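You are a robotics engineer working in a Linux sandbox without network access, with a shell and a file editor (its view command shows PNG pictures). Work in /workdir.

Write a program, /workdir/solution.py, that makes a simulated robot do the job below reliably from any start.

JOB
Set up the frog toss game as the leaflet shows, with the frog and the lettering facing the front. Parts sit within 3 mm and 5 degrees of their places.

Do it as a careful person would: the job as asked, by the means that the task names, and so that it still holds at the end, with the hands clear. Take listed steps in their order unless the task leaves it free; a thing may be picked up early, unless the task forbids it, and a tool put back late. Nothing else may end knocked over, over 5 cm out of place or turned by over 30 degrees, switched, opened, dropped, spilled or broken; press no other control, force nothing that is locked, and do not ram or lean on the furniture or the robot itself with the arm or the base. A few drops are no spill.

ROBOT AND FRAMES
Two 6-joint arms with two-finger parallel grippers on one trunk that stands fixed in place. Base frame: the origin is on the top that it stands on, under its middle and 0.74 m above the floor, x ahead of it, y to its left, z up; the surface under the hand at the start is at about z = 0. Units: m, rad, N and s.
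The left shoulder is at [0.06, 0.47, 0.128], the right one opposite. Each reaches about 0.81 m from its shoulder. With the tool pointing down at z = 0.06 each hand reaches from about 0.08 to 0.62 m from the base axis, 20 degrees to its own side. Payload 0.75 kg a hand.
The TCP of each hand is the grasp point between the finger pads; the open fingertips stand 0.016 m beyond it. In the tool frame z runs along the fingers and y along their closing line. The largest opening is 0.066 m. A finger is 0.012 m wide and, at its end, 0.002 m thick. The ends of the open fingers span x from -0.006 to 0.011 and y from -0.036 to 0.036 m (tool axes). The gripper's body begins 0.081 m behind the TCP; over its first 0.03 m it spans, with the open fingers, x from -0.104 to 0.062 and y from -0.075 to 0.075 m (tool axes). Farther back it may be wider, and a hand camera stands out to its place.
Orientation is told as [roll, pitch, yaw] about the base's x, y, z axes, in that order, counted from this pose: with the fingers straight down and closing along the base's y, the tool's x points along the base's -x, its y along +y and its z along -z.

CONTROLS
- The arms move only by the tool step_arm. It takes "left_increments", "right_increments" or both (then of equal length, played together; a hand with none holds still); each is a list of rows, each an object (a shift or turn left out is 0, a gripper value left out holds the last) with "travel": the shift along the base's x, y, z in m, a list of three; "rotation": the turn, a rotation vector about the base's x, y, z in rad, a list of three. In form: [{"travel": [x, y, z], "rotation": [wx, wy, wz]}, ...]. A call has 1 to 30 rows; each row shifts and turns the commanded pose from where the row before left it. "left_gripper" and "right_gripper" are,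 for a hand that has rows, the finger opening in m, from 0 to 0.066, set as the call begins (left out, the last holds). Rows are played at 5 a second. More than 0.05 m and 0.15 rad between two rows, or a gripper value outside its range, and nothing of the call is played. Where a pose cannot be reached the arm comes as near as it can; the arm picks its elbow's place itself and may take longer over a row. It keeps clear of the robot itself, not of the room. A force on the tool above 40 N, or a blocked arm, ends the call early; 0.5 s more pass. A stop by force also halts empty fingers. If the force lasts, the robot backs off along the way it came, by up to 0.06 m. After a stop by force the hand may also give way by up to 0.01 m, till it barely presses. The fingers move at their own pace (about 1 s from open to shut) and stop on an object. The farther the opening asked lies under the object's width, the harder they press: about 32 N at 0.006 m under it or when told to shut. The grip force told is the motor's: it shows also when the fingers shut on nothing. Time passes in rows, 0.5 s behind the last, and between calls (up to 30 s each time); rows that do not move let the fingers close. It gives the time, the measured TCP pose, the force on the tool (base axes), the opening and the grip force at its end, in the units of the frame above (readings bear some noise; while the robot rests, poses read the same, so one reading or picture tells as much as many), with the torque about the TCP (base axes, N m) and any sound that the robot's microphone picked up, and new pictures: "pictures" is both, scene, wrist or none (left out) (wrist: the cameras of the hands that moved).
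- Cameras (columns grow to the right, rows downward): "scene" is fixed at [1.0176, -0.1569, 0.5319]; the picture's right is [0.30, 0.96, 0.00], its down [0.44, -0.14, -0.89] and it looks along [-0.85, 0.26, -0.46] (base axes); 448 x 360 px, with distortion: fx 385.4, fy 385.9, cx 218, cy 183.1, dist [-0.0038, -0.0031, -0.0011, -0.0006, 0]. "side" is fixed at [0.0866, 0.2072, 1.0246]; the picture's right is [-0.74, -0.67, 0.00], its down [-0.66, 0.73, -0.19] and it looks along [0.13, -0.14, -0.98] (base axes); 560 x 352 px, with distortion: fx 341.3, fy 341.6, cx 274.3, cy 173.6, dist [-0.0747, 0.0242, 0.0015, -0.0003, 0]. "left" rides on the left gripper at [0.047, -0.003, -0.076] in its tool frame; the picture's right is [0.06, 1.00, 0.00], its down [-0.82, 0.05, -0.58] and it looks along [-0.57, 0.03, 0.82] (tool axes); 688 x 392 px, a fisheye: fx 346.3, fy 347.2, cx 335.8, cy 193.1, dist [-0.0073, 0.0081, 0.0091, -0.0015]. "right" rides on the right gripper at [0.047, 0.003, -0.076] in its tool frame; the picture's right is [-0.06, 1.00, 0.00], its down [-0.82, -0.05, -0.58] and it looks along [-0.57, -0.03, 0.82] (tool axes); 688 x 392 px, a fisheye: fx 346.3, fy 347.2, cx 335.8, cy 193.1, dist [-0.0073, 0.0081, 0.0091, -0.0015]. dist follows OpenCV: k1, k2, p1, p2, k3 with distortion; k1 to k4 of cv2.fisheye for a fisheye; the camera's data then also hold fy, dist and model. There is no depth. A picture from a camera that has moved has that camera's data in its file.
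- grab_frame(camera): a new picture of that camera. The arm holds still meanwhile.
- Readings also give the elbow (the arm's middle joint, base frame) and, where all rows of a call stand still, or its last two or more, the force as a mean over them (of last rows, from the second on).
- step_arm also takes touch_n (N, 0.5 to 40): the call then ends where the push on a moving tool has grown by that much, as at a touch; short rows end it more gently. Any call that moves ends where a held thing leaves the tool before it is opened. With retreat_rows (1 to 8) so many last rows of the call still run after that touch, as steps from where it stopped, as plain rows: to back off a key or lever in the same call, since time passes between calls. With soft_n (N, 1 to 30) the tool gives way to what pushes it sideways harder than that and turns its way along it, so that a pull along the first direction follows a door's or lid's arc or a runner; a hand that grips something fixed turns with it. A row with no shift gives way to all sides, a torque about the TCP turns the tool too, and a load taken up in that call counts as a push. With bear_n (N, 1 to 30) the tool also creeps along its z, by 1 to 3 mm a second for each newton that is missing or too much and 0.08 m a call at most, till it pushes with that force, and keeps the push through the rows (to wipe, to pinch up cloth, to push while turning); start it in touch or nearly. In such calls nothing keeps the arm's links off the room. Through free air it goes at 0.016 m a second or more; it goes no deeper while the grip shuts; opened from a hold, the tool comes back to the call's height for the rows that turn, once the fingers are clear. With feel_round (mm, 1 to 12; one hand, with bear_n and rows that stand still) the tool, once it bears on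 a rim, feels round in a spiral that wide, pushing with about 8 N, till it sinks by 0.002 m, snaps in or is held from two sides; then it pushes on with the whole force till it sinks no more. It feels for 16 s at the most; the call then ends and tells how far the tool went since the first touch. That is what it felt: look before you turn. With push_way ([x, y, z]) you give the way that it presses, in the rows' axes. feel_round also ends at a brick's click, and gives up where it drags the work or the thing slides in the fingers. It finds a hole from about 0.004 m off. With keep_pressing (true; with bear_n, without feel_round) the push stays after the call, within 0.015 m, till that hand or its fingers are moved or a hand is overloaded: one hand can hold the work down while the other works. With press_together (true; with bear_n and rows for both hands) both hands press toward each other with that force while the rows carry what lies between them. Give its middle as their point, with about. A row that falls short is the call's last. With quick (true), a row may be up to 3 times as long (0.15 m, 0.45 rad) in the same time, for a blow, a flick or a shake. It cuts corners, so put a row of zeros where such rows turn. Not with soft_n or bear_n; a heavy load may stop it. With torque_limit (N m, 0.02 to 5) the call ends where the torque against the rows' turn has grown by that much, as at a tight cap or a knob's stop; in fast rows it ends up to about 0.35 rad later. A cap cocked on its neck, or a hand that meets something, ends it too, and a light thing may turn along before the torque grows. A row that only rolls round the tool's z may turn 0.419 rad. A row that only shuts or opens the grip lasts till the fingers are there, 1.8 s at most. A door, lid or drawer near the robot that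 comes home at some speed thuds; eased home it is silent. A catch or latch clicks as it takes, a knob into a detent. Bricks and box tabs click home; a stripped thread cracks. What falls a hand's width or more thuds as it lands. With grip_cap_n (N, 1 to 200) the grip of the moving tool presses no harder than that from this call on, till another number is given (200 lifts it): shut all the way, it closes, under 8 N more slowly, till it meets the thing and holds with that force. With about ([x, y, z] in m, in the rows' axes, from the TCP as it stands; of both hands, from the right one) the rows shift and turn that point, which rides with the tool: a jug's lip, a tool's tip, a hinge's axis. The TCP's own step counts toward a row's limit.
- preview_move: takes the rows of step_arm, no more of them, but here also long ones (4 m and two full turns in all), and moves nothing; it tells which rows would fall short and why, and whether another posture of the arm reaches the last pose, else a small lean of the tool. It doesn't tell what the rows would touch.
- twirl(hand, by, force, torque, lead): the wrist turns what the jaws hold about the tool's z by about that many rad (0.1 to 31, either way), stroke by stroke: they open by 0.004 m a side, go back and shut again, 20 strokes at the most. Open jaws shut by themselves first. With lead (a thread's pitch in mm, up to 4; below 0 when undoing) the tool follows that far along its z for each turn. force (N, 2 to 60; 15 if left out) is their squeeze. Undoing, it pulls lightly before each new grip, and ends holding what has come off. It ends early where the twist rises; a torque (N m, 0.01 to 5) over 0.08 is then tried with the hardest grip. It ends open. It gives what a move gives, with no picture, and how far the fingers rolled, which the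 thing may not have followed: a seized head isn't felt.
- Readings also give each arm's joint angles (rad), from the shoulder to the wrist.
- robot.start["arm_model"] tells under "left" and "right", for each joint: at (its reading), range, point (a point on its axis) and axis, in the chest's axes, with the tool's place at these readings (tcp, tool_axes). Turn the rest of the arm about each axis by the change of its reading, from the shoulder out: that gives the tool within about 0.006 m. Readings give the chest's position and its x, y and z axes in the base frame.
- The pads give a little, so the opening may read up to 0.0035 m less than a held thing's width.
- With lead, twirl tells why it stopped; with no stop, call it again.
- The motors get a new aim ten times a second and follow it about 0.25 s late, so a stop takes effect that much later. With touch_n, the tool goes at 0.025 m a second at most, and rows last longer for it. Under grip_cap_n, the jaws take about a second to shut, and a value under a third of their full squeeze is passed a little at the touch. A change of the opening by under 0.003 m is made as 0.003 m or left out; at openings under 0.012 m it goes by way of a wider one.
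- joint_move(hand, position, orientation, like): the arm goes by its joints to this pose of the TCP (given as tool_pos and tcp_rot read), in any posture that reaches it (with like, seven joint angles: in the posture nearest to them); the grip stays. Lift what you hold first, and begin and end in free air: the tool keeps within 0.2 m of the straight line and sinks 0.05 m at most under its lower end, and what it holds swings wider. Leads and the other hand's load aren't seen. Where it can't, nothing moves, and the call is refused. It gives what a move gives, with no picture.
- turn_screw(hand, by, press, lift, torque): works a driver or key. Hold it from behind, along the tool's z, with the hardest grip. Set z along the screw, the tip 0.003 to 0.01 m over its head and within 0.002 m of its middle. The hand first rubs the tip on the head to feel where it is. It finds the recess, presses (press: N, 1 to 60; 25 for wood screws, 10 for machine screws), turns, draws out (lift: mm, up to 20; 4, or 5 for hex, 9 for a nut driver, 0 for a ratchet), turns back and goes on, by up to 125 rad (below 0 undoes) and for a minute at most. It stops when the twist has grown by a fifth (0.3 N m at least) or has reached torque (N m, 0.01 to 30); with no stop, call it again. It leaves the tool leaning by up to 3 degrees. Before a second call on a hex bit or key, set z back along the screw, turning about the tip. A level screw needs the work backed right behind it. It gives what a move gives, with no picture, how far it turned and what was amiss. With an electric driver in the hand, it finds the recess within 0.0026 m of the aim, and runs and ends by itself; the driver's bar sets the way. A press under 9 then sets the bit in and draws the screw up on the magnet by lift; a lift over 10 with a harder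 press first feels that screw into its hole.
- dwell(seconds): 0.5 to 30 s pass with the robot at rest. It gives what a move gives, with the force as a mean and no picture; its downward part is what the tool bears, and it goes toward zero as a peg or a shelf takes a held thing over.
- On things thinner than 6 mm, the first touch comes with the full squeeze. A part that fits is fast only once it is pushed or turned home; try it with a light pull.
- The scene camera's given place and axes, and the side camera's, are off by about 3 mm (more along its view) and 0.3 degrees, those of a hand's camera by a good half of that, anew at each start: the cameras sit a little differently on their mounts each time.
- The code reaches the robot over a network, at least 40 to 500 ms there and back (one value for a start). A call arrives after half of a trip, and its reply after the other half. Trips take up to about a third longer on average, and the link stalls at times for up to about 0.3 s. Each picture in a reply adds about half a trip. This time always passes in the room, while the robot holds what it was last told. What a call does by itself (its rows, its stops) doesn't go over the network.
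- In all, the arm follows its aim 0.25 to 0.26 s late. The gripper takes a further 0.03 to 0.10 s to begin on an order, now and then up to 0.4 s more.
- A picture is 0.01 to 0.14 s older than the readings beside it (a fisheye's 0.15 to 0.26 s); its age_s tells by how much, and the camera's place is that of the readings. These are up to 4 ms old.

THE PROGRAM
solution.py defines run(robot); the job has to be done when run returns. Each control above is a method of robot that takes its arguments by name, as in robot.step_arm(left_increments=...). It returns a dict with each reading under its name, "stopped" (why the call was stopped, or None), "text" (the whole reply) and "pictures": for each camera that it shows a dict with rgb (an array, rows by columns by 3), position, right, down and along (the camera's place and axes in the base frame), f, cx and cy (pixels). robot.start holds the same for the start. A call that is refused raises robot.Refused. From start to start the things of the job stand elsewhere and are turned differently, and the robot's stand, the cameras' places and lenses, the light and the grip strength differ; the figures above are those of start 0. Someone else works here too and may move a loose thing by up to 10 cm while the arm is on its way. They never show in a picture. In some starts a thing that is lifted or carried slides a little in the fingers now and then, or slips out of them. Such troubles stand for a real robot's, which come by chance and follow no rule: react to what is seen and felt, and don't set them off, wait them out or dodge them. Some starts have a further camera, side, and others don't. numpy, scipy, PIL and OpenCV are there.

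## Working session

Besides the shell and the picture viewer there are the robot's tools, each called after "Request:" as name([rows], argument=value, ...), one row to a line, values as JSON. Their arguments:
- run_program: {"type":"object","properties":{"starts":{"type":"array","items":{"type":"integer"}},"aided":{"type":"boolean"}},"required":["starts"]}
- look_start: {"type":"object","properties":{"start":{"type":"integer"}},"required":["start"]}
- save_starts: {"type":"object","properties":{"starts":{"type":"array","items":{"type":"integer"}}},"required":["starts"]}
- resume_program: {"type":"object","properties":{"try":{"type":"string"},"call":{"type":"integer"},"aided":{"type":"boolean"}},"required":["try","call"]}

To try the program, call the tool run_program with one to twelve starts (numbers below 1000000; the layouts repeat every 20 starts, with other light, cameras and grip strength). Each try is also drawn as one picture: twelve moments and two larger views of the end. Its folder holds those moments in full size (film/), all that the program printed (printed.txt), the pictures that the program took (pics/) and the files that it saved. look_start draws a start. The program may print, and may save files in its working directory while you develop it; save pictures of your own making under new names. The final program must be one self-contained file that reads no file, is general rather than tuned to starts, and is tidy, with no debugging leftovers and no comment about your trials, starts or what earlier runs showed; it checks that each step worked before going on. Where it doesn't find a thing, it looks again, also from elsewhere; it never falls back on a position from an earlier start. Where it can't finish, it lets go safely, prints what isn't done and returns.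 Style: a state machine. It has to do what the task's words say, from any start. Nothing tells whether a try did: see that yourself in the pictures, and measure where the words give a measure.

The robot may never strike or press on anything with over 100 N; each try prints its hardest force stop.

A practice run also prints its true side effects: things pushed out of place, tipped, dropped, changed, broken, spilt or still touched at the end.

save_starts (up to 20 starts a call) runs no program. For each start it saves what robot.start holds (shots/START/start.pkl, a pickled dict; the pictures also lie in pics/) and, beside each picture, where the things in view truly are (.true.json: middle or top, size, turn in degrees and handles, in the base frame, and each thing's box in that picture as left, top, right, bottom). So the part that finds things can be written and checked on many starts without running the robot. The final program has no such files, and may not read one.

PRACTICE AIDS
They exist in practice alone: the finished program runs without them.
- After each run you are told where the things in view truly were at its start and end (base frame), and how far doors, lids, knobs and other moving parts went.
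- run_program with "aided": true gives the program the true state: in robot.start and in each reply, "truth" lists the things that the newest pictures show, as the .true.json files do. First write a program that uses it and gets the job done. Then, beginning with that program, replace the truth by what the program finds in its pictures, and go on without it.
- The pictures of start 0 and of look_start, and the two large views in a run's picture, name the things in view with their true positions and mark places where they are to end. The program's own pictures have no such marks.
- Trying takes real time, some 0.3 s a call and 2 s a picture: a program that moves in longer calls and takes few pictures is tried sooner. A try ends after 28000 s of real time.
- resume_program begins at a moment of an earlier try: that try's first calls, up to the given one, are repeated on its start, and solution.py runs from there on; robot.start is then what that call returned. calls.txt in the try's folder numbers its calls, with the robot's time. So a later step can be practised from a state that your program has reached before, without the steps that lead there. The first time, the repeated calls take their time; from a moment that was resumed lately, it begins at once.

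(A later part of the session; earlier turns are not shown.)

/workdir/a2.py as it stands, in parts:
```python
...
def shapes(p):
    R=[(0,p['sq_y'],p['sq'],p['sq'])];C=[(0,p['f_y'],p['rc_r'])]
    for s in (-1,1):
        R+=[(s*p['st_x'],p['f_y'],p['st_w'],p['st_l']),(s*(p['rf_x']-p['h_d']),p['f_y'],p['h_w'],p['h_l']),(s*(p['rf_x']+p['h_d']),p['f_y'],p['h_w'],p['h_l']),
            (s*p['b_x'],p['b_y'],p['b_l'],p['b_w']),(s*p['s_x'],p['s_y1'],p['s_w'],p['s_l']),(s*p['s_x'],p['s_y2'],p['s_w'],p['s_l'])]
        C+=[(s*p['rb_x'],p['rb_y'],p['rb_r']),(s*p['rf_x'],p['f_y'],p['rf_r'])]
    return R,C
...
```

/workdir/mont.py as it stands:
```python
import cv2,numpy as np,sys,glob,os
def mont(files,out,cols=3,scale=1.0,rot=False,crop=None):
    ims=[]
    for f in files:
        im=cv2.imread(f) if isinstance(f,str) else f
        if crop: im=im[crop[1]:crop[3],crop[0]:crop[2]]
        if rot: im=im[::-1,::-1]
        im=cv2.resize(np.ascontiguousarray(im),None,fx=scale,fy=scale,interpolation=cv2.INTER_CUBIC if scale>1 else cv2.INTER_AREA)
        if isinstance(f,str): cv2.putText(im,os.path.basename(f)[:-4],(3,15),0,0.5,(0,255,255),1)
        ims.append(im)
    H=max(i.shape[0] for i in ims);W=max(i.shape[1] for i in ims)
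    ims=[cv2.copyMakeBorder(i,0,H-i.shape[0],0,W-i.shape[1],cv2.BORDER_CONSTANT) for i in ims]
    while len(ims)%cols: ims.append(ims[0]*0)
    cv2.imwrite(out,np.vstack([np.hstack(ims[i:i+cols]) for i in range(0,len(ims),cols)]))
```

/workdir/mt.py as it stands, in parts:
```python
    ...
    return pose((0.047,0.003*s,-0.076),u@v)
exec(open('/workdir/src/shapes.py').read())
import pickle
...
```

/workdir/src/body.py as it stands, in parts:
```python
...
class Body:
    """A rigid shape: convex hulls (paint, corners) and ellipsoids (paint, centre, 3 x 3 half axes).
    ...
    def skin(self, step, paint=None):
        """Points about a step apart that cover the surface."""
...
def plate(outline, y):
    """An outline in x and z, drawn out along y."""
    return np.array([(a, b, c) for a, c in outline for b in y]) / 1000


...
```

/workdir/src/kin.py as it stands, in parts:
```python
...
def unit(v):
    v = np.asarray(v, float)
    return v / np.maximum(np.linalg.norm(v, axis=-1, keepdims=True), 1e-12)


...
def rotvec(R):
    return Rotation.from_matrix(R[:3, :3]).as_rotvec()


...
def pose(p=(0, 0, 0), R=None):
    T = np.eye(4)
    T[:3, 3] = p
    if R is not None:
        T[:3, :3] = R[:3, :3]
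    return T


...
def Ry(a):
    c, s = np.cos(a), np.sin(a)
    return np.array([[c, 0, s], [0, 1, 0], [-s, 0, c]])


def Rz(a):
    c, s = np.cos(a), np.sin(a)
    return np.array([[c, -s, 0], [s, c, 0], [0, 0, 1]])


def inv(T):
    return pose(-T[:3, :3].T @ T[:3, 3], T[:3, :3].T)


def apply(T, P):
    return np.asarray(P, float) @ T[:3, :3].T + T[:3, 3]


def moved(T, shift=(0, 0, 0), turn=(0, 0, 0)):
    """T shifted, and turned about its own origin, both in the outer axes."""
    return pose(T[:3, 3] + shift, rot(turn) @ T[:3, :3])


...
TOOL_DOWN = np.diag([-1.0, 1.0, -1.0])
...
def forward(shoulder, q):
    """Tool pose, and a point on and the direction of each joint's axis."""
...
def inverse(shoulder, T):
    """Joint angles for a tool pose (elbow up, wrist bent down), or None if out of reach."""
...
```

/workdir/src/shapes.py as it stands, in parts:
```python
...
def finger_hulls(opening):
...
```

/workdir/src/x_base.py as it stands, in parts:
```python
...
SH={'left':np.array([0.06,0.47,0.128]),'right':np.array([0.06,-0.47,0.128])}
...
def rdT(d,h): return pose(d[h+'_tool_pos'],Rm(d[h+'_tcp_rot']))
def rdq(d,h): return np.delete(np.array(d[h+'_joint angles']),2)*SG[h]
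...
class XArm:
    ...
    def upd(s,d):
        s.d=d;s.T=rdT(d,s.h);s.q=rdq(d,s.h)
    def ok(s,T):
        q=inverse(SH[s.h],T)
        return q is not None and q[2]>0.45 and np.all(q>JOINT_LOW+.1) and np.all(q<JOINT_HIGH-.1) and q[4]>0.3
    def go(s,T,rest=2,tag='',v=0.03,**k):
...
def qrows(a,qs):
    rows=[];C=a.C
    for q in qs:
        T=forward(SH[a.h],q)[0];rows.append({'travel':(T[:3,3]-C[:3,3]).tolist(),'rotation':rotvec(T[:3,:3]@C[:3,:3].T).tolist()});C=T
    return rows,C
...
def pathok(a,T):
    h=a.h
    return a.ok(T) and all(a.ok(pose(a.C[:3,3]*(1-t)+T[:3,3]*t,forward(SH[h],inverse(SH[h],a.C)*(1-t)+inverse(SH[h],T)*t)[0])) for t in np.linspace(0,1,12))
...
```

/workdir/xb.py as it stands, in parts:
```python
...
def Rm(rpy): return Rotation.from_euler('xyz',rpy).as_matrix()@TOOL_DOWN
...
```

View /workdir/v/a.png

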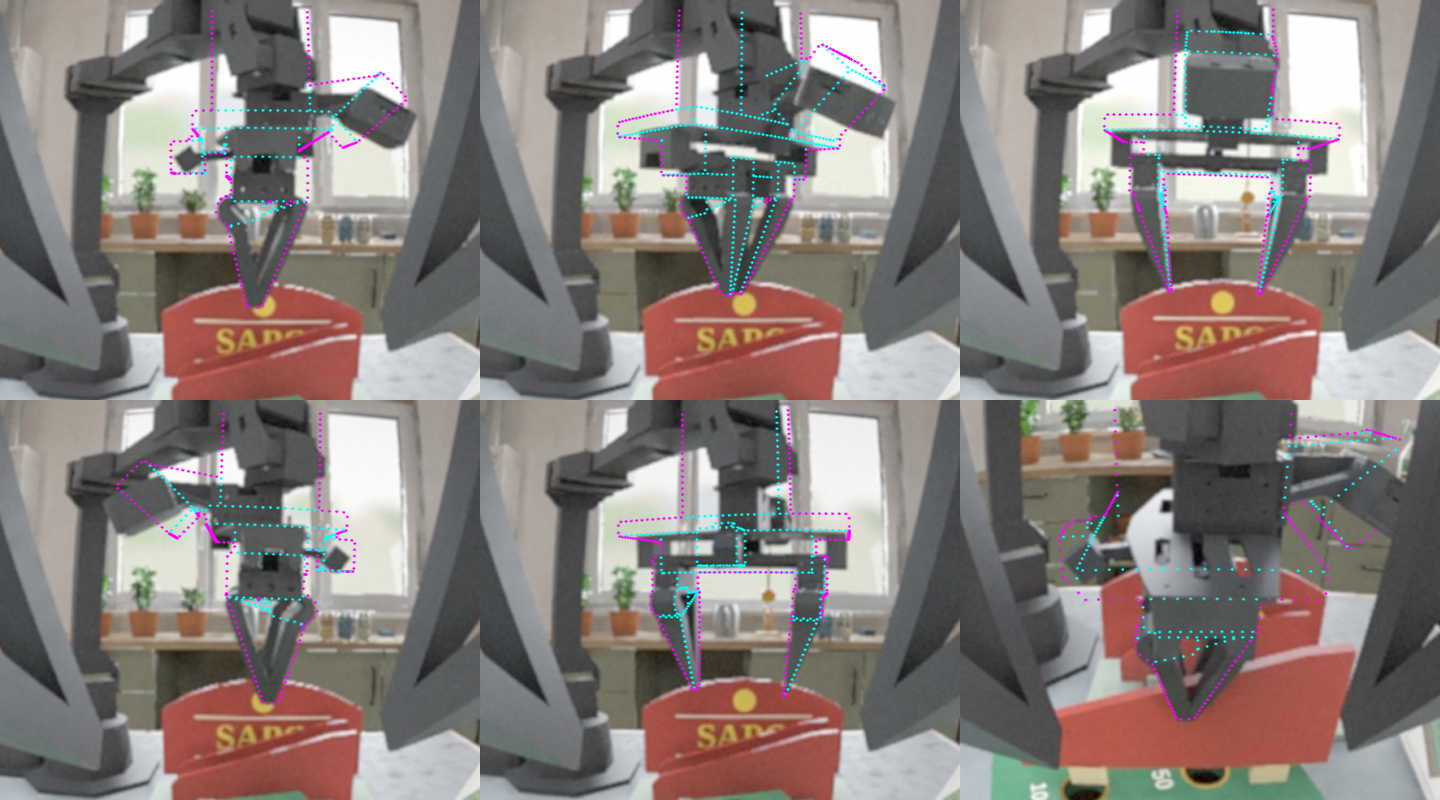

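View /workdir/v/b.png

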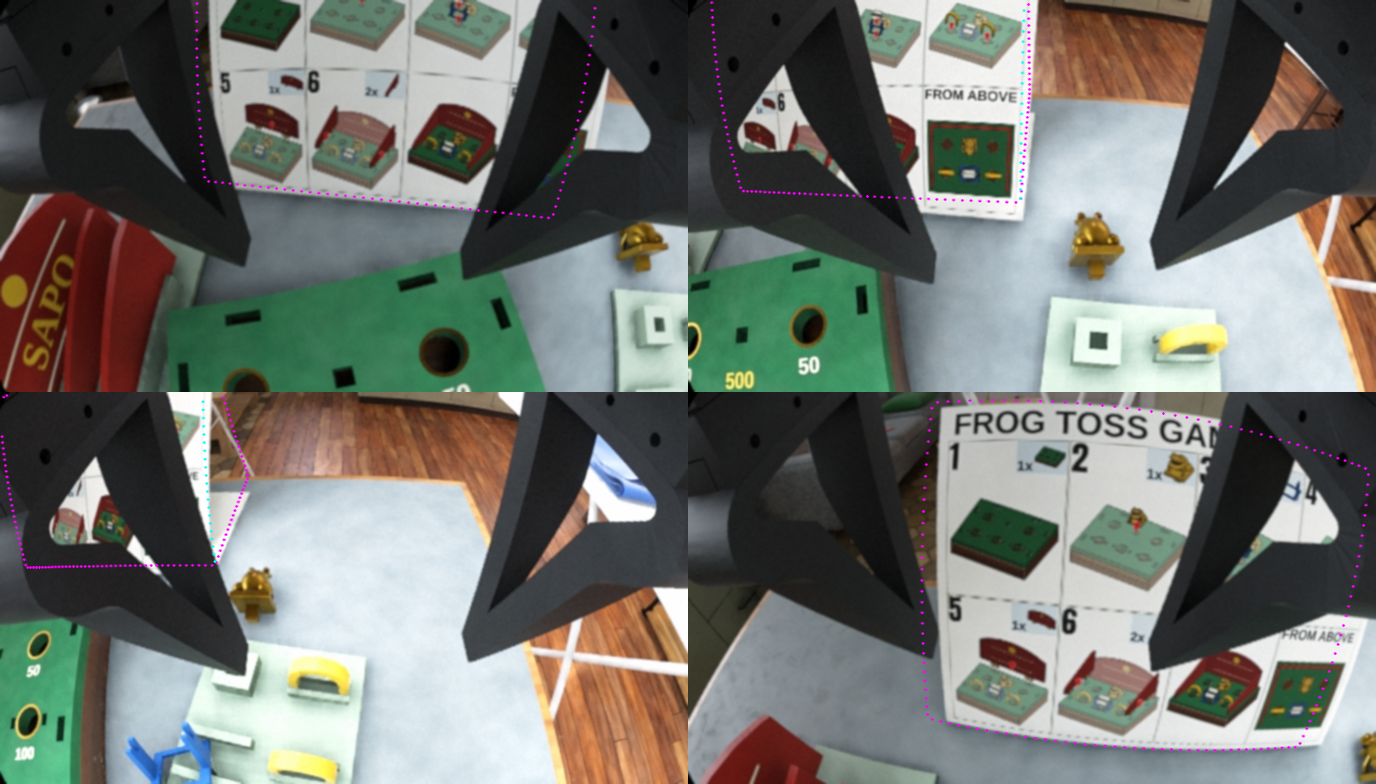

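```bash
cd /workdir && python - <<'EOF'
s=open('src/shapes.py').read()
i=s.index('PALM =')
s=s[:i]+'''LEAFLET = Body([(WHITE, np.array([(x, y, z) for x in (-210, 210) for y, z in ((-96.5, 0), (96.5, 0), (57, 265))]) / 1000)], step=0.01)
PALM = [(DARK, h) for h in (
    box((-22, 22), (-76, 76), (-100, -76)), box((-38, 40), (-40, 40), (-102, -94)), box((-30, 30), (-30, 30), (-215, -96)),
    box((42, 62), (-9, 9), (-94, -75)), box((22, 50), (-6, 6), (-98, -88)),
    plate([(-68, -138), (-108, -118), (-99, -95), (-58, -116)], (-22, 22)), plate([(-30, -116), (-30, -136), (-68, -138), (-60, -116)], (-14, 14)))]
'''
open('src/shapes.py','w').write(s)
import pickle,numpy as np
for k in (0,3,7,12):
    d=pickle.load(open(f'shots/{k}/start.pkl','rb'));m=d['arm_model']
    print(d['chest position'],d['chest axes'],[ (h,[np.round(j['point'],4).tolist() for j in m[h]['joints'][:2]]) for h in('left','right')] if 'joints' in m['left'] else m['left'])
print(m['left'])
EOF
cat > x6.py <<'EOF'
def run(robot):
    A={h:XArm(robot,h) for h in ('left','right')}
    rng=np.random.default_rng(0);out=[]
    def row(a,b): return {'travel':(b[:3,3]-a[:3,3]).tolist(),'rotation':rotvec(b[:3,:3]@a[:3,:3].T).tolist()}
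    for lo,ro in ((0.066,0.066),(0.012,0.035)):
      robot.step_arm(left_increments=[{}]*6,right_increments=[{}]*6,left_gripper=lo,right_gripper=ro)
      n=0
      while n<110:
        c=np.array([rng.uniform(.22,.38),rng.uniform(-.05,.05),rng.uniform(.2,.3)]);T={}
        for h,s in(('left',-1),('right',1)):
            z=Rz(s*1.3+rng.uniform(-1,1))@Ry(-rng.uniform(0,1.5))
            T[h]=pose(c,z@Rz(rng.uniform(-np.pi,np.pi))@TOOL_DOWN)
        way=unit(T['right'][:3,2]-T['left'][:3,2]+np.array([0,.5,0])+rng.normal(size=3)*.3)
        L=T['left'];Rs=[moved(T['right'],-way*d) for d in np.r_[0.2,0.16,0.13,np.linspace(0.11,-0.01,25)]]
        if not(A['left'].ok(L) and all(A['right'].ok(R) for R in Rs)):continue
        if max(abs(inverse(SH[h],T[h])[5]) for h in T)>2.6: continue
        away=moved(A['right'].C,(-0.05,-0.15,0))
        rr=[row(a,b) for a,b in zip([A['right'].C,away]+Rs,[away]+Rs)]
        ll=[{},row(A['left'].C,L)]+[{}]*(len(rr)-2)
        try: d=robot.preview_move(left_increments=ll,right_increments=rr)
        except robot.Refused as e: print('refused',e);n+=1;continue
        if n<3: print(d)
        out.append(dict(L=L,Rs=Rs,lo=lo,ro=ro,d=d));n+=1
    pickle.dump(out,open('prev.pkl','wb'))
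EOF
cat src/kin.py src/cam.py src/x_base.py x6.py > solution.py
```

```text
[0.0001, 0.0, 0.1282] [[1.0, 0.0, 0.0], [0.0, 1.0, 0.0], [0.0, 0.0, 1.0]] {'at': [0.92904, 0.42551, 0.0, 0.94195, 0.0007, 1.79629, 0.92241], 'range': [[-3.05433, 3.05433], [-1.81514, 1.22173], [0.0, 0.0], [0.03491, 3.10669], [-3.05433, 3.05433], [-1.8326, 2.19911], [-3.05433, 3.05433]], 'point': [[0.06, 0.47, -0.048], [0.06, 0.47, 0.0], [0.06, 0.47, 0.0], [0.1666, 0.3274, 0.2487], [0.2838, 0.1704, 0.2891], [0.3425, 0.092, 0.3093], [0.341, 0.0938, 0.2046]], 'axis': [[0.0, 0.0, -1.0], [0.8011, 0.5986, 0.0], [0.0, 0.0, 0.0], [0.8011, 0.5986, 0.0], [-0.5862, 0.7845, -0.202], [0.8012, 0.5985, -0.0007], [0.0138, -0.0173, 0.9998]], 'slides': [False, False, False, False, False, False, False], 'tcp': [0.3398, 0.0954, 0.1096], 'tool_axes': [[-0.9999, 0.0059, 0.0131], [0.0061, 0.9998, 0.0172], [-0.013, 0.0173, -0.9998]]}
[0.0001, 0.0002, 0.1279] [[1.0, 0.0004, 0.0], [-0.0004, 1.0, 0.0], [0.0, 0.0, 1.0]] {'at': [0.92607, 0.41294, 0.0, 0.96691, 0.00332, 1.78442, 0.91944], 'range': [[-3.05433, 3.05433], [-1.81514, 1.22173], [0.0, 0.0], [0.03491, 3.10669], [-3.05433, 3.05433], [-1.8326, 2.19911], [-3.05433, 3.05433]], 'point': [[0.06, 0.47, -0.048], [0.06, 0.47, 0.0], [0.06, 0.47, 0.0], [0.1651, 0.3302, 0.2509], [0.2831, 0.1732, 0.2889], [0.3421, 0.0947, 0.3078], [0.3404, 0.0964, 0.2031]], 'axis': [[0.0, 0.0, -1.0], [0.7993, 0.6009, 0.0], [0.0, 0.0, 0.0], [0.7993, 0.6009, 0.0], [-0.59, 0.7848, -0.1897], [0.7997, 0.6004, -0.0033], [0.0163, -0.0162, 0.9997]], 'slides': [False, False, False, False, False, False, False], 'tcp': [0.3389, 0.098, 0.1081], 'tool_axes': [[-0.9999, 0.0065, 0.0156], [0.0068, 0.9998, 0.0161], [-0.0155, 0.0162, -0.9997]]}
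[0.0001, -0.0001, 0.128] [[1.0, 0.0004, 0.0], [-0.0004, 1.0, 0.0], [0.0, 0.0, 1.0]] {'at': [0.88104, 0.15795, 0.0, 1.33588, 0.00052, 1.67028, 0.87703], 'range': [[-3.05433, 3.05433], [-1.81514, 1.22173], [0.0, 0.0], [0.03491, 3.10669], [-3.05433, 3.05433], [-1.8326, 2.19911], [-3.05433, 3.05433]], 'point': [[0.06, 0.47, -0.048], [0.06, 0.47, 0.0], [0.06, 0.47, 0.0], [0.1275, 0.3882, 0.2869], [0.2543, 0.2344, 0.3023], [0.3178, 0.1575, 0.31], [0.3163, 0.1593, 0.2053]], 'axis': [[0.0, 0.0, -1.0], [0.7714, 0.6364, 0.0], [0.0, 0.0, 0.0], [0.7714, 0.6364, 0.0], [-0.6345, 0.7691, -0.0769], [0.7714, 0.6363, -0.0006], [0.0148, -0.017, 0.9997]], 'slides': [False, False, False, False, False, False, False], 'tcp': [0.3149, 0.1609, 0.1103], 'tool_axes': [[-0.9999, 0.0031, 0.014], [0.0033, 0.9999, 0.017], [-0.014, 0.017, -0.9998]]}
[-0.0, -0.0001, 0.1281] [[1.0, 0.0004, 0.0], [-0.0004, 1.0, 0.0], [0.0, 0.0, 1.0]] {'at': [0.97162, 0.7477, 0.0, 0.38031, 0.00122, 2.03505, 0.9636], 'range': [[-3.05433, 3.05433], [-1.81514, 1.22173], [0.0, 0.0], [0.03491, 3.10669], [-3.05433, 3.05433], [-1.8326, 2.19911], [-3.05433, 3.05433]], 'point': [[0.06, 0.47, -0.048], [0.06, 0.47, 0.0], [0.06, 0.47, 0.0], [0.1997, 0.2655, 0.1795], [0.3016, 0.1163, 0.2652], [0.3526, 0.0416, 0.308], [0.3512, 0.0434, 0.2033]], 'axis': [[0.0, 0.0, -1.0], [0.8258, 0.564, 0.0], [0.0, 0.0, 0.0], [0.8258, 0.564, 0.0], [-0.5096, 0.7462, -0.4284], [0.8261, 0.5635, -0.0011], [0.0131, -0.0172, 0.9998]], 'slides': [False, False, False, False, False, False, False], 'tcp': [0.35, 0.0451, 0.1083], 'tool_axes': [[-0.9999, 0.0076, 0.0124], [0.0078, 0.9998, 0.0171], [-0.0123, 0.0172, -0.9998]]}
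{'at': [0.97162, 0.7477, 0.0, 0.38031, 0.00122, 2.03505, 0.9636], 'range': [[-3.05433, 3.05433], [-1.81514, 1.22173], [0.0, 0.0], [0.03491, 3.10669], [-3.05433, 3.05433], [-1.8326, 2.19911], [-3.05433, 3.05433]], 'point': [[0.06, 0.47, -0.048], [0.06, 0.47, 0.0], [0.06, 0.47, 0.0], [0.1997, 0.2655, 0.1795], [0.3016, 0.1163, 0.2652], [0.3526, 0.0416, 0.308], [0.3512, 0.0434, 0.2033]], 'axis': [[0.0, 0.0, -1.0], [0.8258, 0.564, 0.0], [0.0, 0.0, 0.0], [0.8258, 0.564, 0.0], [-0.5096, 0.7462, -0.4284], [0.8261, 0.5635, -0.0011], [0.0131, -0.0172, 0.9998]], 'slides': [False, False, False, False, False, False, False], 'tcp': [0.35, 0.0451, 0.1083], 'tool_axes': [[-0.9999, 0.0076, 0.0124], [0.0078, 0.9998, 0.0171], [-0.0123, 0.0172, -0.9998]]}
```

Request:
run_program(starts=[0], aided=true)

```text
start 0: the program ran to its end; ended at 31 s after 222 calls; force stops 0; side effects: none; picture: runs/008_start0/film.png
truly, at the start (base frame, m): game table middle [0.277, 0.105, 0.031], turned -74.0 degrees; back wall middle [0.32, 0.41, 0.083], turned 0.0 degrees; side wall middle [0.317, 0.36, 0.062], turned 0.0 degrees; side wall middle [0.317, 0.31, 0.062], turned 0.0 degrees; brass frog middle [0.451, -0.199, 0.024], turned 91.0 degrees; hoop middle [0.34, -0.277, 0.038], turned -98.0 degrees; hoop middle [0.256, -0.265, 0.038], turned -98.0 degrees; mill stand middle [0.253, -0.149, 0.037], turned 110.0 degrees; mill wheel middle [0.168, -0.209, 0.023], turned -145.0 degrees; target board middle [0.257, -0.222, 0.015], turned -98.0 degrees; frog game leaflet middle [0.604, 0.072, 0.133], turned -95.0 degrees; wall board middle [0.32, 0.36, 0.021], turned -90.0 degrees
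truly, at the end (base frame, m): game table middle [0.277, 0.105, 0.031], turned -74.0 degrees; back wall middle [0.32, 0.41, 0.083], turned 0.0 degrees; side wall middle [0.317, 0.36, 0.062], turned 0.0 degrees; side wall middle [0.317, 0.31, 0.062], turned 0.0 degrees; brass frog middle [0.451, -0.199, 0.024], turned 91.0 degrees; hoop middle [0.34, -0.277, 0.038], turned -98.0 degrees; hoop middle [0.256, -0.265, 0.038], turned -98.0 degrees; mill stand middle [0.253, -0.149, 0.037], turned 110.0 degrees; mill wheel middle [0.168, -0.209, 0.023], turned -145.0 degrees; target board middle [0.257, -0.222, 0.015], turned -98.0 degrees; frog game leaflet middle [0.604, 0.072, 0.133], turned -95.0 degrees; wall board middle [0.32, 0.36, 0.021], turned -90.0 degrees
[0.253, -0.149, 0.037], 'size': [0.062, 0.052, 0.06], 'yaw': 110.0, 'tilt': 26, 'foot_top_z': [-0.004, 0.077]}, {'name': 'mill wheel', 'centre': [0.168, -0.209, 0.023], 'size': [0.028, 0.028, 0.072], 'yaw': -145.0, 'tilt': 90, 'foot_top_z': [0.009, 0.037]}, {'name': 'target board', 'centre': [0.257, -0.222, 0.015], 'size': [0.17, 0.27, 0.029], 'yaw': -98.0, 'tilt': 0, 'foot_top_z': [0.0, 0.029]}, {'name': 'frog game leaflet', 'centre': [0.604, 0.072, 0.133], 'size': [0.42, 0.193, 0.265], 'yaw': -95.0, 'tilt': 0, 'foot_top_z': [0.0, 0.265]}, {'name': 'wall board', 'centre': [0.32, 0.36, 0.021], 'size': [0.15, 0.29, 0.041], 'yaw': -90.0, 'tilt': 0, 'foot_top_z': [0.0, 0.041]}], 'pictures': {}}
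{'stopped': None, 'text': 'every row is in reach', 'every row is in reach': '', 'truth': [{'name': 'game table', 'centre': [0.277, 0.105, 0.031], 'size': [0.28, 0.24, 0.062], 'yaw': -74.0, 'tilt': 0, 'foot_top_z': [0.0, 0.062]}, {'name': 'back wall', 'centre': [0.32, 0.41, 0.083], 'size': [0.262, 0.009, 0.147], 'yaw': 0.0, 'tilt': 0, 'foot_top_z': [0.009, 0.156]}, {'name': 'side wall', 'centre': [0.317, 0.36, 0.062], 'size': [0.204, 0.009, 0.106], 'yaw': 0.0, 'tilt': 0, 'foot_top_z': [0.009, 0.115]}, {'name': 'side wall', 'centre': [0.317, 0.31, 0.062], 'size': [0.204, 0.009, 0.106], 'yaw': 0.0, 'tilt': 0, 'foot_top_z': [0.009, 0.115]}, {'name': 'brass frog', 'centre': [0.451, -0.199, 0.024], 'size': [0.046, 0.056, 0.072], 'yaw': 91.0, 'tilt': 76, 'foot_top_z': [-0.012, 0.059]}, {'name': 'hoop', 'centre': [0.34, -0.277, 0.038], 'size': [0.056, 0.014, 0.058], 'yaw': -98.0, 'tilt': 0, 'foot_top_z': [0.009, 0.067]}, {'name': 'hoop', 'centre': [0.256, -0.265, 0.038], 'size': [0.056, 0.014, 0.058], 'yaw': -98.0, 'tilt': 0, 'foot_top_z': [0.009, 0.067]}, {'name': 'mill stand', 'centre': [0.253, -0.149, 0.037], 'size': [0.062, 0.052, 0.06], 'yaw': 110.0, 'tilt': 26, 'foot_top_z': [-0.004, 0.077]}, {'name': 'mill wheel', 'centre': [0.168, -0.209, 0.023], 'size': [0.028, 0.028, 0.072], 'yaw': -145.0, 'tilt': 90, 'foot_top_z': [0.009, 0.037]}, {'name': 'target board', 'centre': [0.257, -0.222, 0.015], 'size': [0.17, 0.27, 0.029], 'yaw': -98.0, 'tilt': 0, 'foot_top_z': [0.0, 0.029]}, {'name': 'frog game leaflet', 'centre': [0.604, 0.072, 0.133], 'size': [0.42, 0.193, 0.265], 'yaw': -95.0, 'tilt': 0, 'foot_top_z': [0.0, 0.265]}, {'name': 'wall board', 'centre': [0.32, 0.36, 0.021], 'size': [0.15, 0.29, 0.041], 'yaw': -90.0, 'tilt': 0, 'foot_top_z': [0.0, 0.041]}], 'pictures': {}}
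```

```bash
cd /workdir && cat > d6.py <<'EOF'
from mt import *
import re
from scipy.spatial import cKDTree
O=pickle.load(open('runs/008_start0/prev.pkl','rb'))
for o in O[:4]: print(o['d']['text'][:600],'\n')
def parts(o):
    F=Body(finger_hulls(o)).skin(0.004);return {'tip':F[F[:,2]>-0.02],'fin':F[F[:,2]<=-0.02],'rail':Body(PALM[:2]).skin(.005),'motor':Body(PALM[2:3]).skin(.005),'cam':Body(PALM[3:5]).skin(.004),'dummy':Body(PALM[5:]).skin(.005)}
C={}
for o in O:
    t=o['d']['text'];m=re.search(r'row (\d+)[^;]*other arm',t)
    for k in(o['lo'],o['ro']):
        if k not in C:C[k]={n:cKDTree(P) for n,P in parts(k).items()}
    if 'left' in t: continue
    k=int(m.group(1))-2 if m else len(o['Rs'])
    def dist(R):
        D={(a,b):A.query(apply(inv(o['L'])@R,B.data))[0].min() for a,A in C[o['lo']].items() for b,B in C[o['ro']].items()}
        return sorted((round(v*1e3),a+'-'+b) for (a,b),v in D.items())
    if k>0: print(o['lo'],k,dist(o['Rs'][min(k,27)])[:3] if m else ('free',dist(o['Rs'][-1])[:3]))
EOF
python d6.py | cut -c1-400 | awk 'NR<10 || NR%4==0'
```

```text
every row is in reach 

every row is in reach 

every row is in reach 

every row is in reach 

0.066 28 ('free', [(1, 'fin-fin'), (1, 'tip-tip'), (2, 'fin-tip')])
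0.066 28 ('free', [(3, 'tip-tip'), (4, 'fin-cam'), (6, 'fin-tip')])
0.066 28 ('free', [(6, 'tip-fin'), (6, 'tip-tip'), (12, 'fin-tip')])
0.066 19 [(1, 'dummy-dummy'), (1, 'fin-fin'), (1, 'motor-dummy')]
0.066 28 ('free', [(15, 'dummy-rail'), (15, 'fin-fin'), (17, 'rail-fin')])
0.066 28 ('free', [(1, 'rail-dummy'), (1, 'tip-fin'), (1, 'tip-tip')])
0.066 28 ('free', [(1, 'fin-fin'), (1, 'fin-rail'), (1, 'rail-fin')])
0.066 28 ('free', [(7, 'fin-tip'), (8, 'tip-tip'), (9, 'tip-fin')])
0.066 11 [(0, 'fin-fin'), (1, 'dummy-dummy'), (1, 'dummy-motor')]
0.066 28 ('free', [(0, 'fin-fin'), (1, 'fin-rail'), (1, 'rail-fin')])
0.066 28 ('free', [(0, 'dummy-dummy'), (0, 'fin-fin'), (0, 'fin-rail')])
0.066 23 [(0, 'fin-rail'), (0, 'rail-dummy'), (0, 'rail-fin')]
0.066 28 ('free', [(1, 'fin-fin'), (2, 'fin-tip'), (2, 'tip-fin')])
0.066 28 ('free', [(3, 'tip-fin'), (6, 'cam-fin'), (7, 'fin-tip')])
0.066 28 ('free', [(0, 'tip-tip'), (1, 'fin-fin'), (1, 'fin-tip')])
0.066 28 ('free', [(1, 'fin-fin'), (1, 'fin-rail'), (1, 'motor-rail')])
0.066 15 [(0, 'dummy-dummy'), (0, 'motor-dummy'), (1, 'dummy-motor')]
0.066 28 ('free', [(0, 'fin-fin'), (0, 'fin-rail'), (1, 'fin-cam')])
0.066 28 ('free', [(3, 'fin-tip'), (6, 'tip-tip'), (9, 'fin-cam')])
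0.066 28 ('free', [(4, 'fin-tip'), (5, 'fin-rail'), (6, 'fin-fin')])
0.066 28 ('free', [(1, 'fin-tip'), (1, 'tip-fin'), (1, 'tip-tip')])
0.066 28 ('free', [(18, 'tip-fin'), (18, 'tip-tip'), (20, 'fin-tip')])
0.066 28 ('free', [(1, 'fin-fin'), (1, 'rail-rail'), (1, 'tip-fin')])
0.066 28 ('free', [(1, 'fin-fin'), (1, 'tip-fin'), (1, 'tip-tip')])
0.066 28 ('free', [(0, 'tip-tip'), (1, 'fin-tip'), (1, 'tip-fin')])
0.012 28 ('free', [(0, 'tip-tip'), (1, 'fin-fin'), (1, 'fin-tip')])
0.012 28 ('free', [(1, 'fin-fin'), (1, 'fin-tip'), (1, 'tip-tip')])
0.012 28 ('free', [(0, 'fin-tip'), (1, 'tip-tip'), (2, 'fin-fin')])
0.012 28 ('free', [(0, 'fin-tip'), (0, 'tip-tip'), (1, 'tip-fin')])
0.012 28 ('free', [(0, 'cam-rail'), (1, 'fin-fin'), (1, 'fin-rail')])
0.012 28 ('free', [(1, 'fin-fin'), (1, 'fin-tip'), (2, 'rail-rail')])
0.012 28 ('free', [(0, 'tip-tip'), (1, 'fin-tip'), (10, 'tip-fin')])
0.012 28 ('free', [(0, 'tip-tip'), (1, 'fin-tip'), (2, 'fin-fin')])
0.012 28 ('free', [(1, 'fin-fin'), (1, 'tip-tip'), (3, 'fin-tip')])
0.012 28 ('free', [(0, 'fin-fin'), (0, 'rail-rail'), (1, 'dummy-dummy')])
0.012 28 ('free', [(0, 'fin-fin'), (0, 'motor-rail'), (1, 'fin-rail')])
0.012 28 ('free', [(0, 'fin-fin'), (1, 'fin-tip'), (1, 'rail-fin')])
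0.012 28 ('free', [(0, 'fin-fin'), (0, 'fin-tip'), (0, 'tip-tip')])
0.012 28 ('free', [(1, 'fin-tip'), (1, 'tip-tip'), (4, 'tip-fin')])
0.012 13 [(1, 'dummy-dummy'), (1, 'dummy-motor'), (1, 'dummy-rail')]
0.012 28 ('free', [(0, 'fin-fin'), (1, 'fin-tip'), (1, 'rail-rail')])
0.012 28 ('free', [(0, 'tip-tip'), (1, 'fin-fin'), (1, 'fin-tip')])
0.012 28 ('free', [(1, 'fin-fin'), (1, 'fin-tip'), (1, 'tip-tip')])
0.012 28 ('free', [(0, 'tip-tip'), (1, 'fin-tip'), (7, 'tip-fin')])
0.012 28 ('free', [(0, 'fin-fin'), (1, 'cam-rail'), (1, 'fin-tip')])
0.012 26 [(0, 'fin-fin'), (1, 'dummy-dummy'), (1, 'dummy-motor')]
0.012 28 ('free', [(1, 'fin-fin'), (1, 'fin-tip'), (1, 'tip-fin')])
0.012 27 [(0, 'rail-rail'), (1, 'dummy-rail'), (1, 'fin-fin')]
0.012 28 ('free', [(1, 'fin-fin'), (1, 'fin-tip'), (1, 'tip-tip')])
```

```bash
cd /workdir && cat > x6.py <<'EOF'
def run(robot):
    A={h:XArm(robot,h) for h in ('left','right')}
    rng=np.random.default_rng(0);out=[]
    def row(a,b): return {'travel':(b[:3,3]-a[:3,3]).tolist(),'rotation':rotvec(b[:3,:3]@a[:3,:3].T).tolist()}
    A['right'].go(pose((0.25,-0.33,0.28),Rz(1.0)@TOOL_DOWN))
    def rnd(c,s): return pose(c,Rz(s*1.3+rng.uniform(-1,1))@Ry(-rng.uniform(0,1.5))@Rz(rng.uniform(-2,2))@TOOL_DOWN)
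    for k in range(10):
      lo,ro=((0.066,0.066),(0.012,0.035))[k%2]
      robot.step_arm(left_increments=[{}]*6,right_increments=[{}]*6,left_gripper=lo,right_gripper=ro)
      while True:
        c=np.array([rng.uniform(.25,.33),rng.uniform(-.0,.08),rng.uniform(.26,.3)]);L=rnd(c,-1)
        if pathok(A['left'],L):break
      A['left'].go(L);L=A['left'].T;c=L[:3,3];n=0
      while n<25:
        R=rnd(c,1)
        way=unit(R[:3,2]-L[:3,2]+np.array([0,.5,0])+rng.normal(size=3)*.3)
        Rs=[moved(R,-way*d) for d in np.r_[0.2,0.16,0.13,np.linspace(0.11,-0.01,25)]]
        if not all(A['right'].ok(R) for R in Rs) or abs(inverse(SH['right'],R)[5])>2.6:continue
        rr=[row(a,b) for a,b in zip([A['right'].C]+Rs,Rs)]
        try: d=robot.preview_move(right_increments=rr)
        except robot.Refused as e: print('refused',e);n+=1;continue
        out.append(dict(L=L,Rs=Rs,lo=lo,ro=ro,d=d));n+=1
    pickle.dump(out,open('prev.pkl','wb'))
EOF
cat src/kin.py src/cam.py src/x_base.py x6.py > solution.py
```

```text
(no output)
```

Request:
run_program(starts=[0], aided=true)

```text
start 0: the program ran to its end; ended at 121 s after 274 calls; force stops 0; side effects: none; picture: runs/009_start0/film.png
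truly, at the start (base frame, m): game table middle [0.277, 0.105, 0.031], turned -74.0 degrees; back wall middle [0.32, 0.41, 0.083], turned 0.0 degrees; side wall middle [0.317, 0.36, 0.062], turned 0.0 degrees; side wall middle [0.317, 0.31, 0.062], turned 0.0 degrees; brass frog middle [0.451, -0.199, 0.024], turned 91.0 degrees; hoop middle [0.34, -0.277, 0.038], turned -98.0 degrees; hoop middle [0.256, -0.265, 0.038], turned -98.0 degrees; mill stand middle [0.253, -0.149, 0.037], turned 110.0 degrees; mill wheel middle [0.168, -0.209, 0.023], turned -145.0 degrees; target board middle [0.257, -0.222, 0.015], turned -98.0 degrees; frog game leaflet middle [0.604, 0.072, 0.133], turned -95.0 degrees; wall board middle [0.32, 0.36, 0.021], turned -90.0 degrees
truly, at the end (base frame, m): game table middle [0.277, 0.105, 0.031], turned -74.0 degrees; back wall middle [0.32, 0.41, 0.083], turned 0.0 degrees; side wall middle [0.317, 0.36, 0.062], turned 0.0 degrees; side wall middle [0.317, 0.31, 0.062], turned 0.0 degrees; brass frog middle [0.451, -0.199, 0.024], turned 91.0 degrees; hoop middle [0.34, -0.277, 0.038], turned -98.0 degrees; hoop middle [0.256, -0.265, 0.038], turned -98.0 degrees; mill stand middle [0.253, -0.149, 0.037], turned 110.0 degrees; mill wheel middle [0.168, -0.209, 0.023], turned -145.0 degrees; target board middle [0.257, -0.222, 0.015], turned -98.0 degrees; frog game leaflet middle [0.604, 0.072, 0.133], turned -95.0 degrees; wall board middle [0.32, 0.36, 0.021], turned -90.0 degrees
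```

```bash
cd /workdir && sed -i 's/008_start0/009_start0/; s/int(m.group(1))-2/int(m.group(1))-1/' d6.py && python d6.py | cut -c1-300 > v/o.txt; head -8 v/o.txt; grep -c free v/o.txt; grep -v free v/o.txt | tail -n +9 | awk 'NR%3==0' | head -60; grep free v/o.txt | awk 'NR%5==0' | head -20
```

```text
every row is in reach 

every row is in reach 

every row is in reach 

every row is in reach 

212
0.066 22 [(1, 'dummy-dummy'), (1, 'dummy-motor'), (1, 'motor-dummy')]
0.066 25 [(0, 'rail-rail'), (1, 'dummy-motor'), (1, 'fin-tip')]
0.066 17 [(0, 'dummy-rail'), (1, 'motor-rail'), (1, 'rail-fin')]
0.012 14 [(1, 'motor-dummy'), (1, 'rail-rail'), (2, 'rail-motor')]
0.012 25 [(0, 'fin-fin'), (0, 'motor-rail'), (0, 'rail-rail')]
0.012 19 [(1, 'dummy-dummy'), (1, 'motor-dummy'), (2, 'rail-rail')]
0.012 23 [(0, 'fin-tip'), (1, 'dummy-motor'), (1, 'fin-fin')]
0.012 25 [(1, 'dummy-motor'), (1, 'dummy-rail'), (1, 'fin-fin')]
0.012 19 [(1, 'dummy-motor'), (1, 'dummy-rail'), (2, 'rail-rail')]
0.012 17 [(1, 'dummy-dummy'), (1, 'dummy-motor'), (1, 'motor-dummy')]
0.012 17 [(0, 'rail-rail'), (0, 'tip-tip'), (1, 'fin-fin')]
0.012 25 [(0, 'fin-fin'), (0, 'rail-rail'), (1, 'dummy-motor')]
0.066 28 ('free', [(18, 'tip-tip'), (19, 'fin-fin'), (19, 'fin-tip')])
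0.066 28 ('free', [(0, 'fin-tip'), (1, 'fin-fin'), (1, 'tip-fin')])
0.066 28 ('free', [(2, 'tip-fin'), (4, 'fin-fin'), (4, 'tip-tip')])
0.066 28 ('free', [(0, 'fin-fin'), (5, 'rail-rail'), (6, 'fin-rail')])
0.066 28 ('free', [(0, 'fin-fin'), (3, 'rail-rail'), (7, 'rail-fin')])
0.012 28 ('free', [(0, 'fin-tip'), (1, 'tip-tip'), (7, 'tip-fin')])
0.012 28 ('free', [(1, 'tip-tip'), (2, 'fin-tip'), (9, 'tip-fin')])
0.012 28 ('free', [(0, 'tip-tip'), (1, 'fin-tip'), (8, 'fin-fin')])
0.012 28 ('free', [(1, 'fin-fin'), (1, 'fin-tip'), (1, 'tip-tip')])
0.012 28 ('free', [(0, 'tip-tip'), (1, 'fin-tip'), (1, 'tip-fin')])
0.066 28 ('free', [(0, 'dummy-dummy'), (0, 'fin-tip'), (1, 'fin-fin')])
0.066 28 ('free', [(1, 'fin-fin'), (6, 'rail-fin'), (9, 'rail-rail')])
0.066 28 ('free', [(0, 'tip-tip'), (1, 'fin-tip'), (1, 'tip-fin')])
0.012 28 ('free', [(0, 'fin-fin'), (1, 'fin-tip'), (1, 'rail-rail')])
0.012 28 ('free', [(0, 'tip-tip'), (1, 'fin-fin'), (1, 'fin-tip')])
0.012 28 ('free', [(0, 'rail-rail'), (1, 'dummy-rail'), (1, 'fin-fin')])
0.066 28 ('free', [(10, 'fin-fin'), (14, 'fin-tip'), (19, 'tip-fin')])
0.066 28 ('free', [(2, 'tip-tip'), (3, 'fin-fin'), (7, 'fin-tip')])
0.066 28 ('free', [(1, 'fin-tip'), (1, 'tip-tip'), (3, 'tip-fin')])
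0.066 28 ('free', [(10, 'tip-tip'), (11, 'tip-fin'), (25, 'fin-fin')])
```

```bash
cd /workdir && cat > d6.py <<'EOF'
from mt import *
import re
O=pickle.load(open('runs/009_start0/prev.pkl','rb'))
def line(h,T):
    q=inverse(SH[h],T);_,p,_=forward(SH[h],q);return p[2],p[3],T[:3,2]
def d(L,R,a):
    P=[]
    for h,T in(('left',L),('right',R)):
        e,w,z=line(h,T);P.append(np.vstack([np.linspace(e,w,40),np.linspace(w,w+z*a,20)]))
    return np.linalg.norm(P[0][:,None]-P[1],axis=2).min()
for a in (0,0.03,0.05,0.07,0.09,0.11,.13):
    hit=[];free=[]
    for o in O:
        m=re.search(r'row (\d+)[^;]*other arm',o['d']['text'])
        if m and int(m.group(1))>4: hit.append(d(o['L'],o['Rs'][int(m.group(1))-1],a))
        elif not m: free.append(min(d(o['L'],R,a) for R in o['Rs'][::3]+o['Rs'][-1:]))
    print(a,np.percentile(hit,[0,10,50,90,100])*1e3,np.sort(free)[:5]*1e3)
for L,R in (((.280,.145,.162),(.251,.055,.208)),((.282,.143,.216),(.257,.045,.223))):
    print([round(d(pose(L,TOOL_DOWN),pose(R,Rm((0,-.45,1.57))),a)*1e3) for a in (0,.03,.05,.07,.09,.11)])
print([o['d']['text'][:300] for o in O if 'other' in o['d']['text']][:1])
EOF
python d6.py
```

```text
0 [117.93 134.34 179.04 197.56 207.32] [111.39 145.7  146.19 146.27 146.47]
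0.03 [100.22 113.59 157.09 170.89 176.19] [ 93.2  122.53 122.88 123.06 123.2 ]
0.05 [ 87.77  99.4  142.38 153.4  158.03] [ 81.07 107.09 107.35 107.46 107.82]
0.07 [ 74.94  85.2  126.57 137.06 147.26] [68.94 91.66 91.82 91.85 92.46]
0.09 [ 62.12  71.01 107.07 121.92 136.56] [56.81 76.23 76.26 76.29 77.1 ]
0.11 [ 49.31  56.82  87.8  109.51 125.94] [44.69 60.66 60.77 60.82 61.77]
0.13 [ 36.55  42.39  70.68  98.3  115.41] [32.57 45.08 45.27 45.43 46.48]
[181, 166, 158, 149, 141, 132]
[187, 174, 165, 157, 148, 139]
['right hand would fall short: row 1, 2, 3, 4, 5, 6, 7, 8, 9, 10, 11, 12, 13, 14, 15, 16, 17, 18, 19, 20, 21, 22, 23, 24, 25, 26, 27, 28 (row 1: joint 6 at its end (1 is at the shoulder); short by 0.031 m and 0.297 rad; another posture of the arm reaches the last pose)']
```

```bash
cd /workdir && cat > d6.py <<'EOF'
from mt import *
import re
O=pickle.load(open('runs/009_start0/prev.pkl','rb'))
H=Body(PALM+finger_hulls(0.066)).skin(0.012)
def line(h,T):
    q=inverse(SH[h],T);_,p,_=forward(SH[h],q);return p[2],p[3],T[:3,2]
def d(L,R,a):
    P=[]
    for h,T in(('left',L),('right',R)):
        e,w,z=line(h,T);P.append((np.vstack([np.linspace(e,w,30),np.linspace(w,w+z*a,10)]),apply(T,H)))
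    return min(np.linalg.norm(P[k][0][:,None]-np.vstack(P[1-k]),axis=2).min() for k in(0,1))
for a in (0,0.03,0.05,0.07,0.09):
    hit=[];free=[]
    for o in O:
        m=re.search(r'row (\d+)[^;]*other arm',o['d']['text'])
        if m and int(m.group(1))>4: hit.append(d(o['L'],o['Rs'][int(m.group(1))-1],a))
        elif not m and 'short' not in o['d']['text']: free.append(min(d(o['L'],R,a) for R in o['Rs'][::4]+o['Rs'][-1:]))
    print(a,np.percentile(hit,[0,10,50,90,100])*1e3,np.sort(free)[:5]*1e3)
for L,R in (((.280,.145,.162),(.251,.055,.208)),((.282,.143,.216),(.257,.045,.223))):
    print([round(d(pose(L,TOOL_DOWN),pose(R,Rm((0,-.45,1.57))),a)*1e3) for a in (0,.03,.05,.07,.09)])
EOF
python d6.py
```

```text
0 [33.14 56.89 65.87 72.69 79.43] [37.59 50.81 62.34 66.6  67.34]
0.03 [27.79 37.97 43.82 50.98 55.46] [31.48 35.37 41.61 42.39 43.58]
0.05 [19.74 23.1  32.53 40.96 43.83] [22.96 24.2  24.98 27.33 27.71]
0.07 [ 4.82  7.74 29.08 34.17 38.77] [ 8.9  11.15 11.96 12.66 16.35]
0.09 [ 3.24  4.82 26.88 32.65 36.19] [2.01 2.76 3.32 4.1  4.89]
[45, 43, 43, 43, 43]
[65, 53, 51, 50, 50]
```

```bash
cd /workdir
cat > x7.py <<'EOF'
def run(robot):
    A={h:XArm(robot,h) for h in ('left','right')}
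    rng=np.random.default_rng(0);out=[]
    for h,s in(('left',1),('right',-1)):
        T=pose((0.3,0.2*s,0.27),TOOL_DOWN)
        d=robot.joint_move(hand=h,position=T[:3,3].tolist(),orientation=[0,0,0]);A[h].C=T;A[h].upd(d);print(d['text'][:200].replace('\n','|'),A[h].T[:3,3])
    Q={h:inverse(SH[h],A[h].C) for h in A}
    def ok(h,q):
        T=forward(SH[h],q)[0];s=1 if h=='left' else -1
        return A[h].ok(T) and np.abs(inverse(SH[h],T)-q).max()<1e-4 and T[2,3]>0.22 and .15<T[0,3]<0.42 and .13<s*T[1,3]<.45 and T[2,2]<-0.4 and abs(q[3])<1.5
    for k in range(200):
        size=(0.3,0.3,0.05,0.05,0.015,0.015,0.005,0.005)[k%8];rows={};new={}
        for h in A:
            while True:
                q=Q[h]+rng.normal(size=6)*size
                if all(ok(h,Q[h]+(q-Q[h])*t) for t in(.25,.5,.75,1)):break
            new[h]=q
        n=int(max(np.ceil(np.abs(new[h]-Q[h]).sum()/0.1) for h in A));n=min(27,max(n,2))
        for h in A:
            rows[h],A[h].C=qrows(A[h],[Q[h]+(new[h]-Q[h])*t for t in np.linspace(0,1,n+1)[1:]]+[new[h]]*(k//8%2*2))
        d=robot.step_arm(left_increments=rows['left'],right_increments=rows['right'])
        if d['stopped'] or 'reach' in d['text']: print(k,d['text'][:300]);break
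        Q=new;out.append({h:(Q[h],rdq(d,h),rdT(d,h),d[h+'_wrist_force'],n,size) for h in A})
    pickle.dump(out,open('fr.pkl','wb'))
EOF
cat src/kin.py src/cam.py src/x_base.py x7.py > solution.py
```

```text
(no output)
```

Request:
run_program(starts=[21,42], aided=true)

```text
start 21: the program ran to its end; ended at 458 s after 202 calls; force stops 0; side effects: none; picture: runs/010_start21/film.png
truly, at the start (base frame, m): game table middle [0.329, 0.01, 0.031], turned -84.0 degrees; back wall middle [0.382, 0.314, 0.083], turned -3.0 degrees; side wall middle [0.376, 0.264, 0.062], turned -3.0 degrees; side wall middle [0.373, 0.214, 0.062], turned -3.0 degrees; brass frog middle [0.51, -0.185, 0.021], turned -149.0 degrees; hoop middle [0.44, -0.336, 0.038], turned -89.0 degrees; hoop middle [0.355, -0.338, 0.038], turned -89.0 degrees; mill stand middle [0.27, -0.198, 0.034], turned -88.0 degrees; mill wheel middle [0.259, -0.297, 0.023], turned 124.0 degrees; target board middle [0.349, -0.295, 0.015], turned -89.0 degrees; wall board middle [0.379, 0.264, 0.021], turned -93.0 degrees; frog game leaflet middle [0.65, 0.009, 0.133], turned -92.0 degrees
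truly, at the end (base frame, m): game table middle [0.329, 0.01, 0.031], turned -84.0 degrees; back wall middle [0.382, 0.314, 0.083], turned -3.0 degrees; side wall middle [0.376, 0.264, 0.062], turned -3.0 degrees; side wall middle [0.373, 0.214, 0.062], turned -3.0 degrees; brass frog middle [0.51, -0.185, 0.021], turned -149.0 degrees; hoop middle [0.44, -0.336, 0.038], turned -89.0 degrees; hoop middle [0.355, -0.338, 0.038], turned -89.0 degrees; mill stand middle [0.27, -0.198, 0.034], turned -88.0 degrees; mill wheel middle [0.259, -0.297, 0.023], turned 124.0 degrees; target board middle [0.349, -0.295, 0.015], turned -89.0 degrees; wall board middle [0.379, 0.264, 0.021], turned -93.0 degrees; frog game leaflet middle [0.65, 0.009, 0.133], turned -92.0 degrees
time: 1.6|left_tool_pos: [0.3005, 0.1961, 0.2609]|left_tcp_rot: [0.017, 0.017, -0.002]|left_wrist_force: [6.3, -8.5, 5.9]|left_ft_torque: [0.03, 0.09, 0.08]|left_opening: 0.0659|left_finger_force: 0.1 [0.3005 0.1961 0.2609]
time: 3.0|left_tool_pos: [0.3002, 0.1966, 0.2607]|left_tcp_rot: [0.019, 0.018, -0.002]|left_wrist_force: [6.4, -9.1, 4.4]|left_ft_torque: [0.03, 0.09, 0.11]|left_opening: 0.0659|left_finger_force: 0.0 [ 0.2996 -0.2023  0.2625]

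start 42: the program ran to its end; ended at 401 s after 202 calls; force stops 0; side effects: none; picture: runs/010_start42/film.png
truly, at the start (base frame, m): game table middle [0.233, 0.064, 0.031], turned 2.0 degrees; back wall middle [0.276, 0.355, 0.083], turned 3.0 degrees; side wall middle [0.276, 0.305, 0.062], turned 3.0 degrees; side wall middle [0.278, 0.255, 0.062], turned 3.0 degrees; brass frog middle [0.348, -0.093, 0.022], turned -1.0 degrees; hoop middle [0.327, -0.278, 0.038], turned -80.0 degrees; hoop middle [0.244, -0.292, 0.038], turned -80.0 degrees; mill stand middle [0.226, -0.101, 0.02], turned 161.0 degrees; mill wheel middle [0.143, -0.266, 0.023], turned 133.0 degrees; frog game leaflet middle [0.559, 0.141, 0.133], turned -93.0 degrees; target board middle [0.231, -0.251, 0.015], turned -80.0 degrees; wall board middle [0.279, 0.306, 0.021], turned -87.0 degrees
truly, at the end (base frame, m): game table middle [0.233, 0.064, 0.031], turned 2.0 degrees; back wall middle [0.276, 0.355, 0.083], turned 3.0 degrees; side wall middle [0.276, 0.305, 0.062], turned 3.0 degrees; side wall middle [0.278, 0.255, 0.062], turned 3.0 degrees; brass frog middle [0.348, -0.093, 0.022], turned -1.0 degrees; hoop middle [0.327, -0.278, 0.038], turned -80.0 degrees; hoop middle [0.244, -0.292, 0.038], turned -80.0 degrees; mill stand middle [0.226, -0.101, 0.02], turned 161.0 degrees; mill wheel middle [0.143, -0.266, 0.023], turned 133.0 degrees; target board middle [0.231, -0.251, 0.015], turned -80.0 degrees; frog game leaflet middle [0.559, 0.141, 0.133], turned -93.0 degrees; wall board middle [0.279, 0.306, 0.021], turned -87.0 degrees
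time: 1.8|left_tool_pos: [0.3009, 0.1966, 0.2615]|left_tcp_rot: [0.019, 0.014, 0.002]|left_wrist_force: [6.5, -9.0, 5.2]|left_ft_torque: [0.03, 0.06, 0.12]|left_opening: 0.066|left_finger_force: 0.1|l [0.3009 0.1966 0.2615]
time: 2.9|left_tool_pos: [0.3007, 0.1969, 0.2611]|left_tcp_rot: [0.021, 0.014, 0.002]|left_wrist_force: [5.2, -8.9, 5.4]|left_ft_torque: [0.08, 0.11, 0.13]|left_opening: 0.066|left_finger_force: 0.0|l [ 0.2978 -0.198   0.2688]
```

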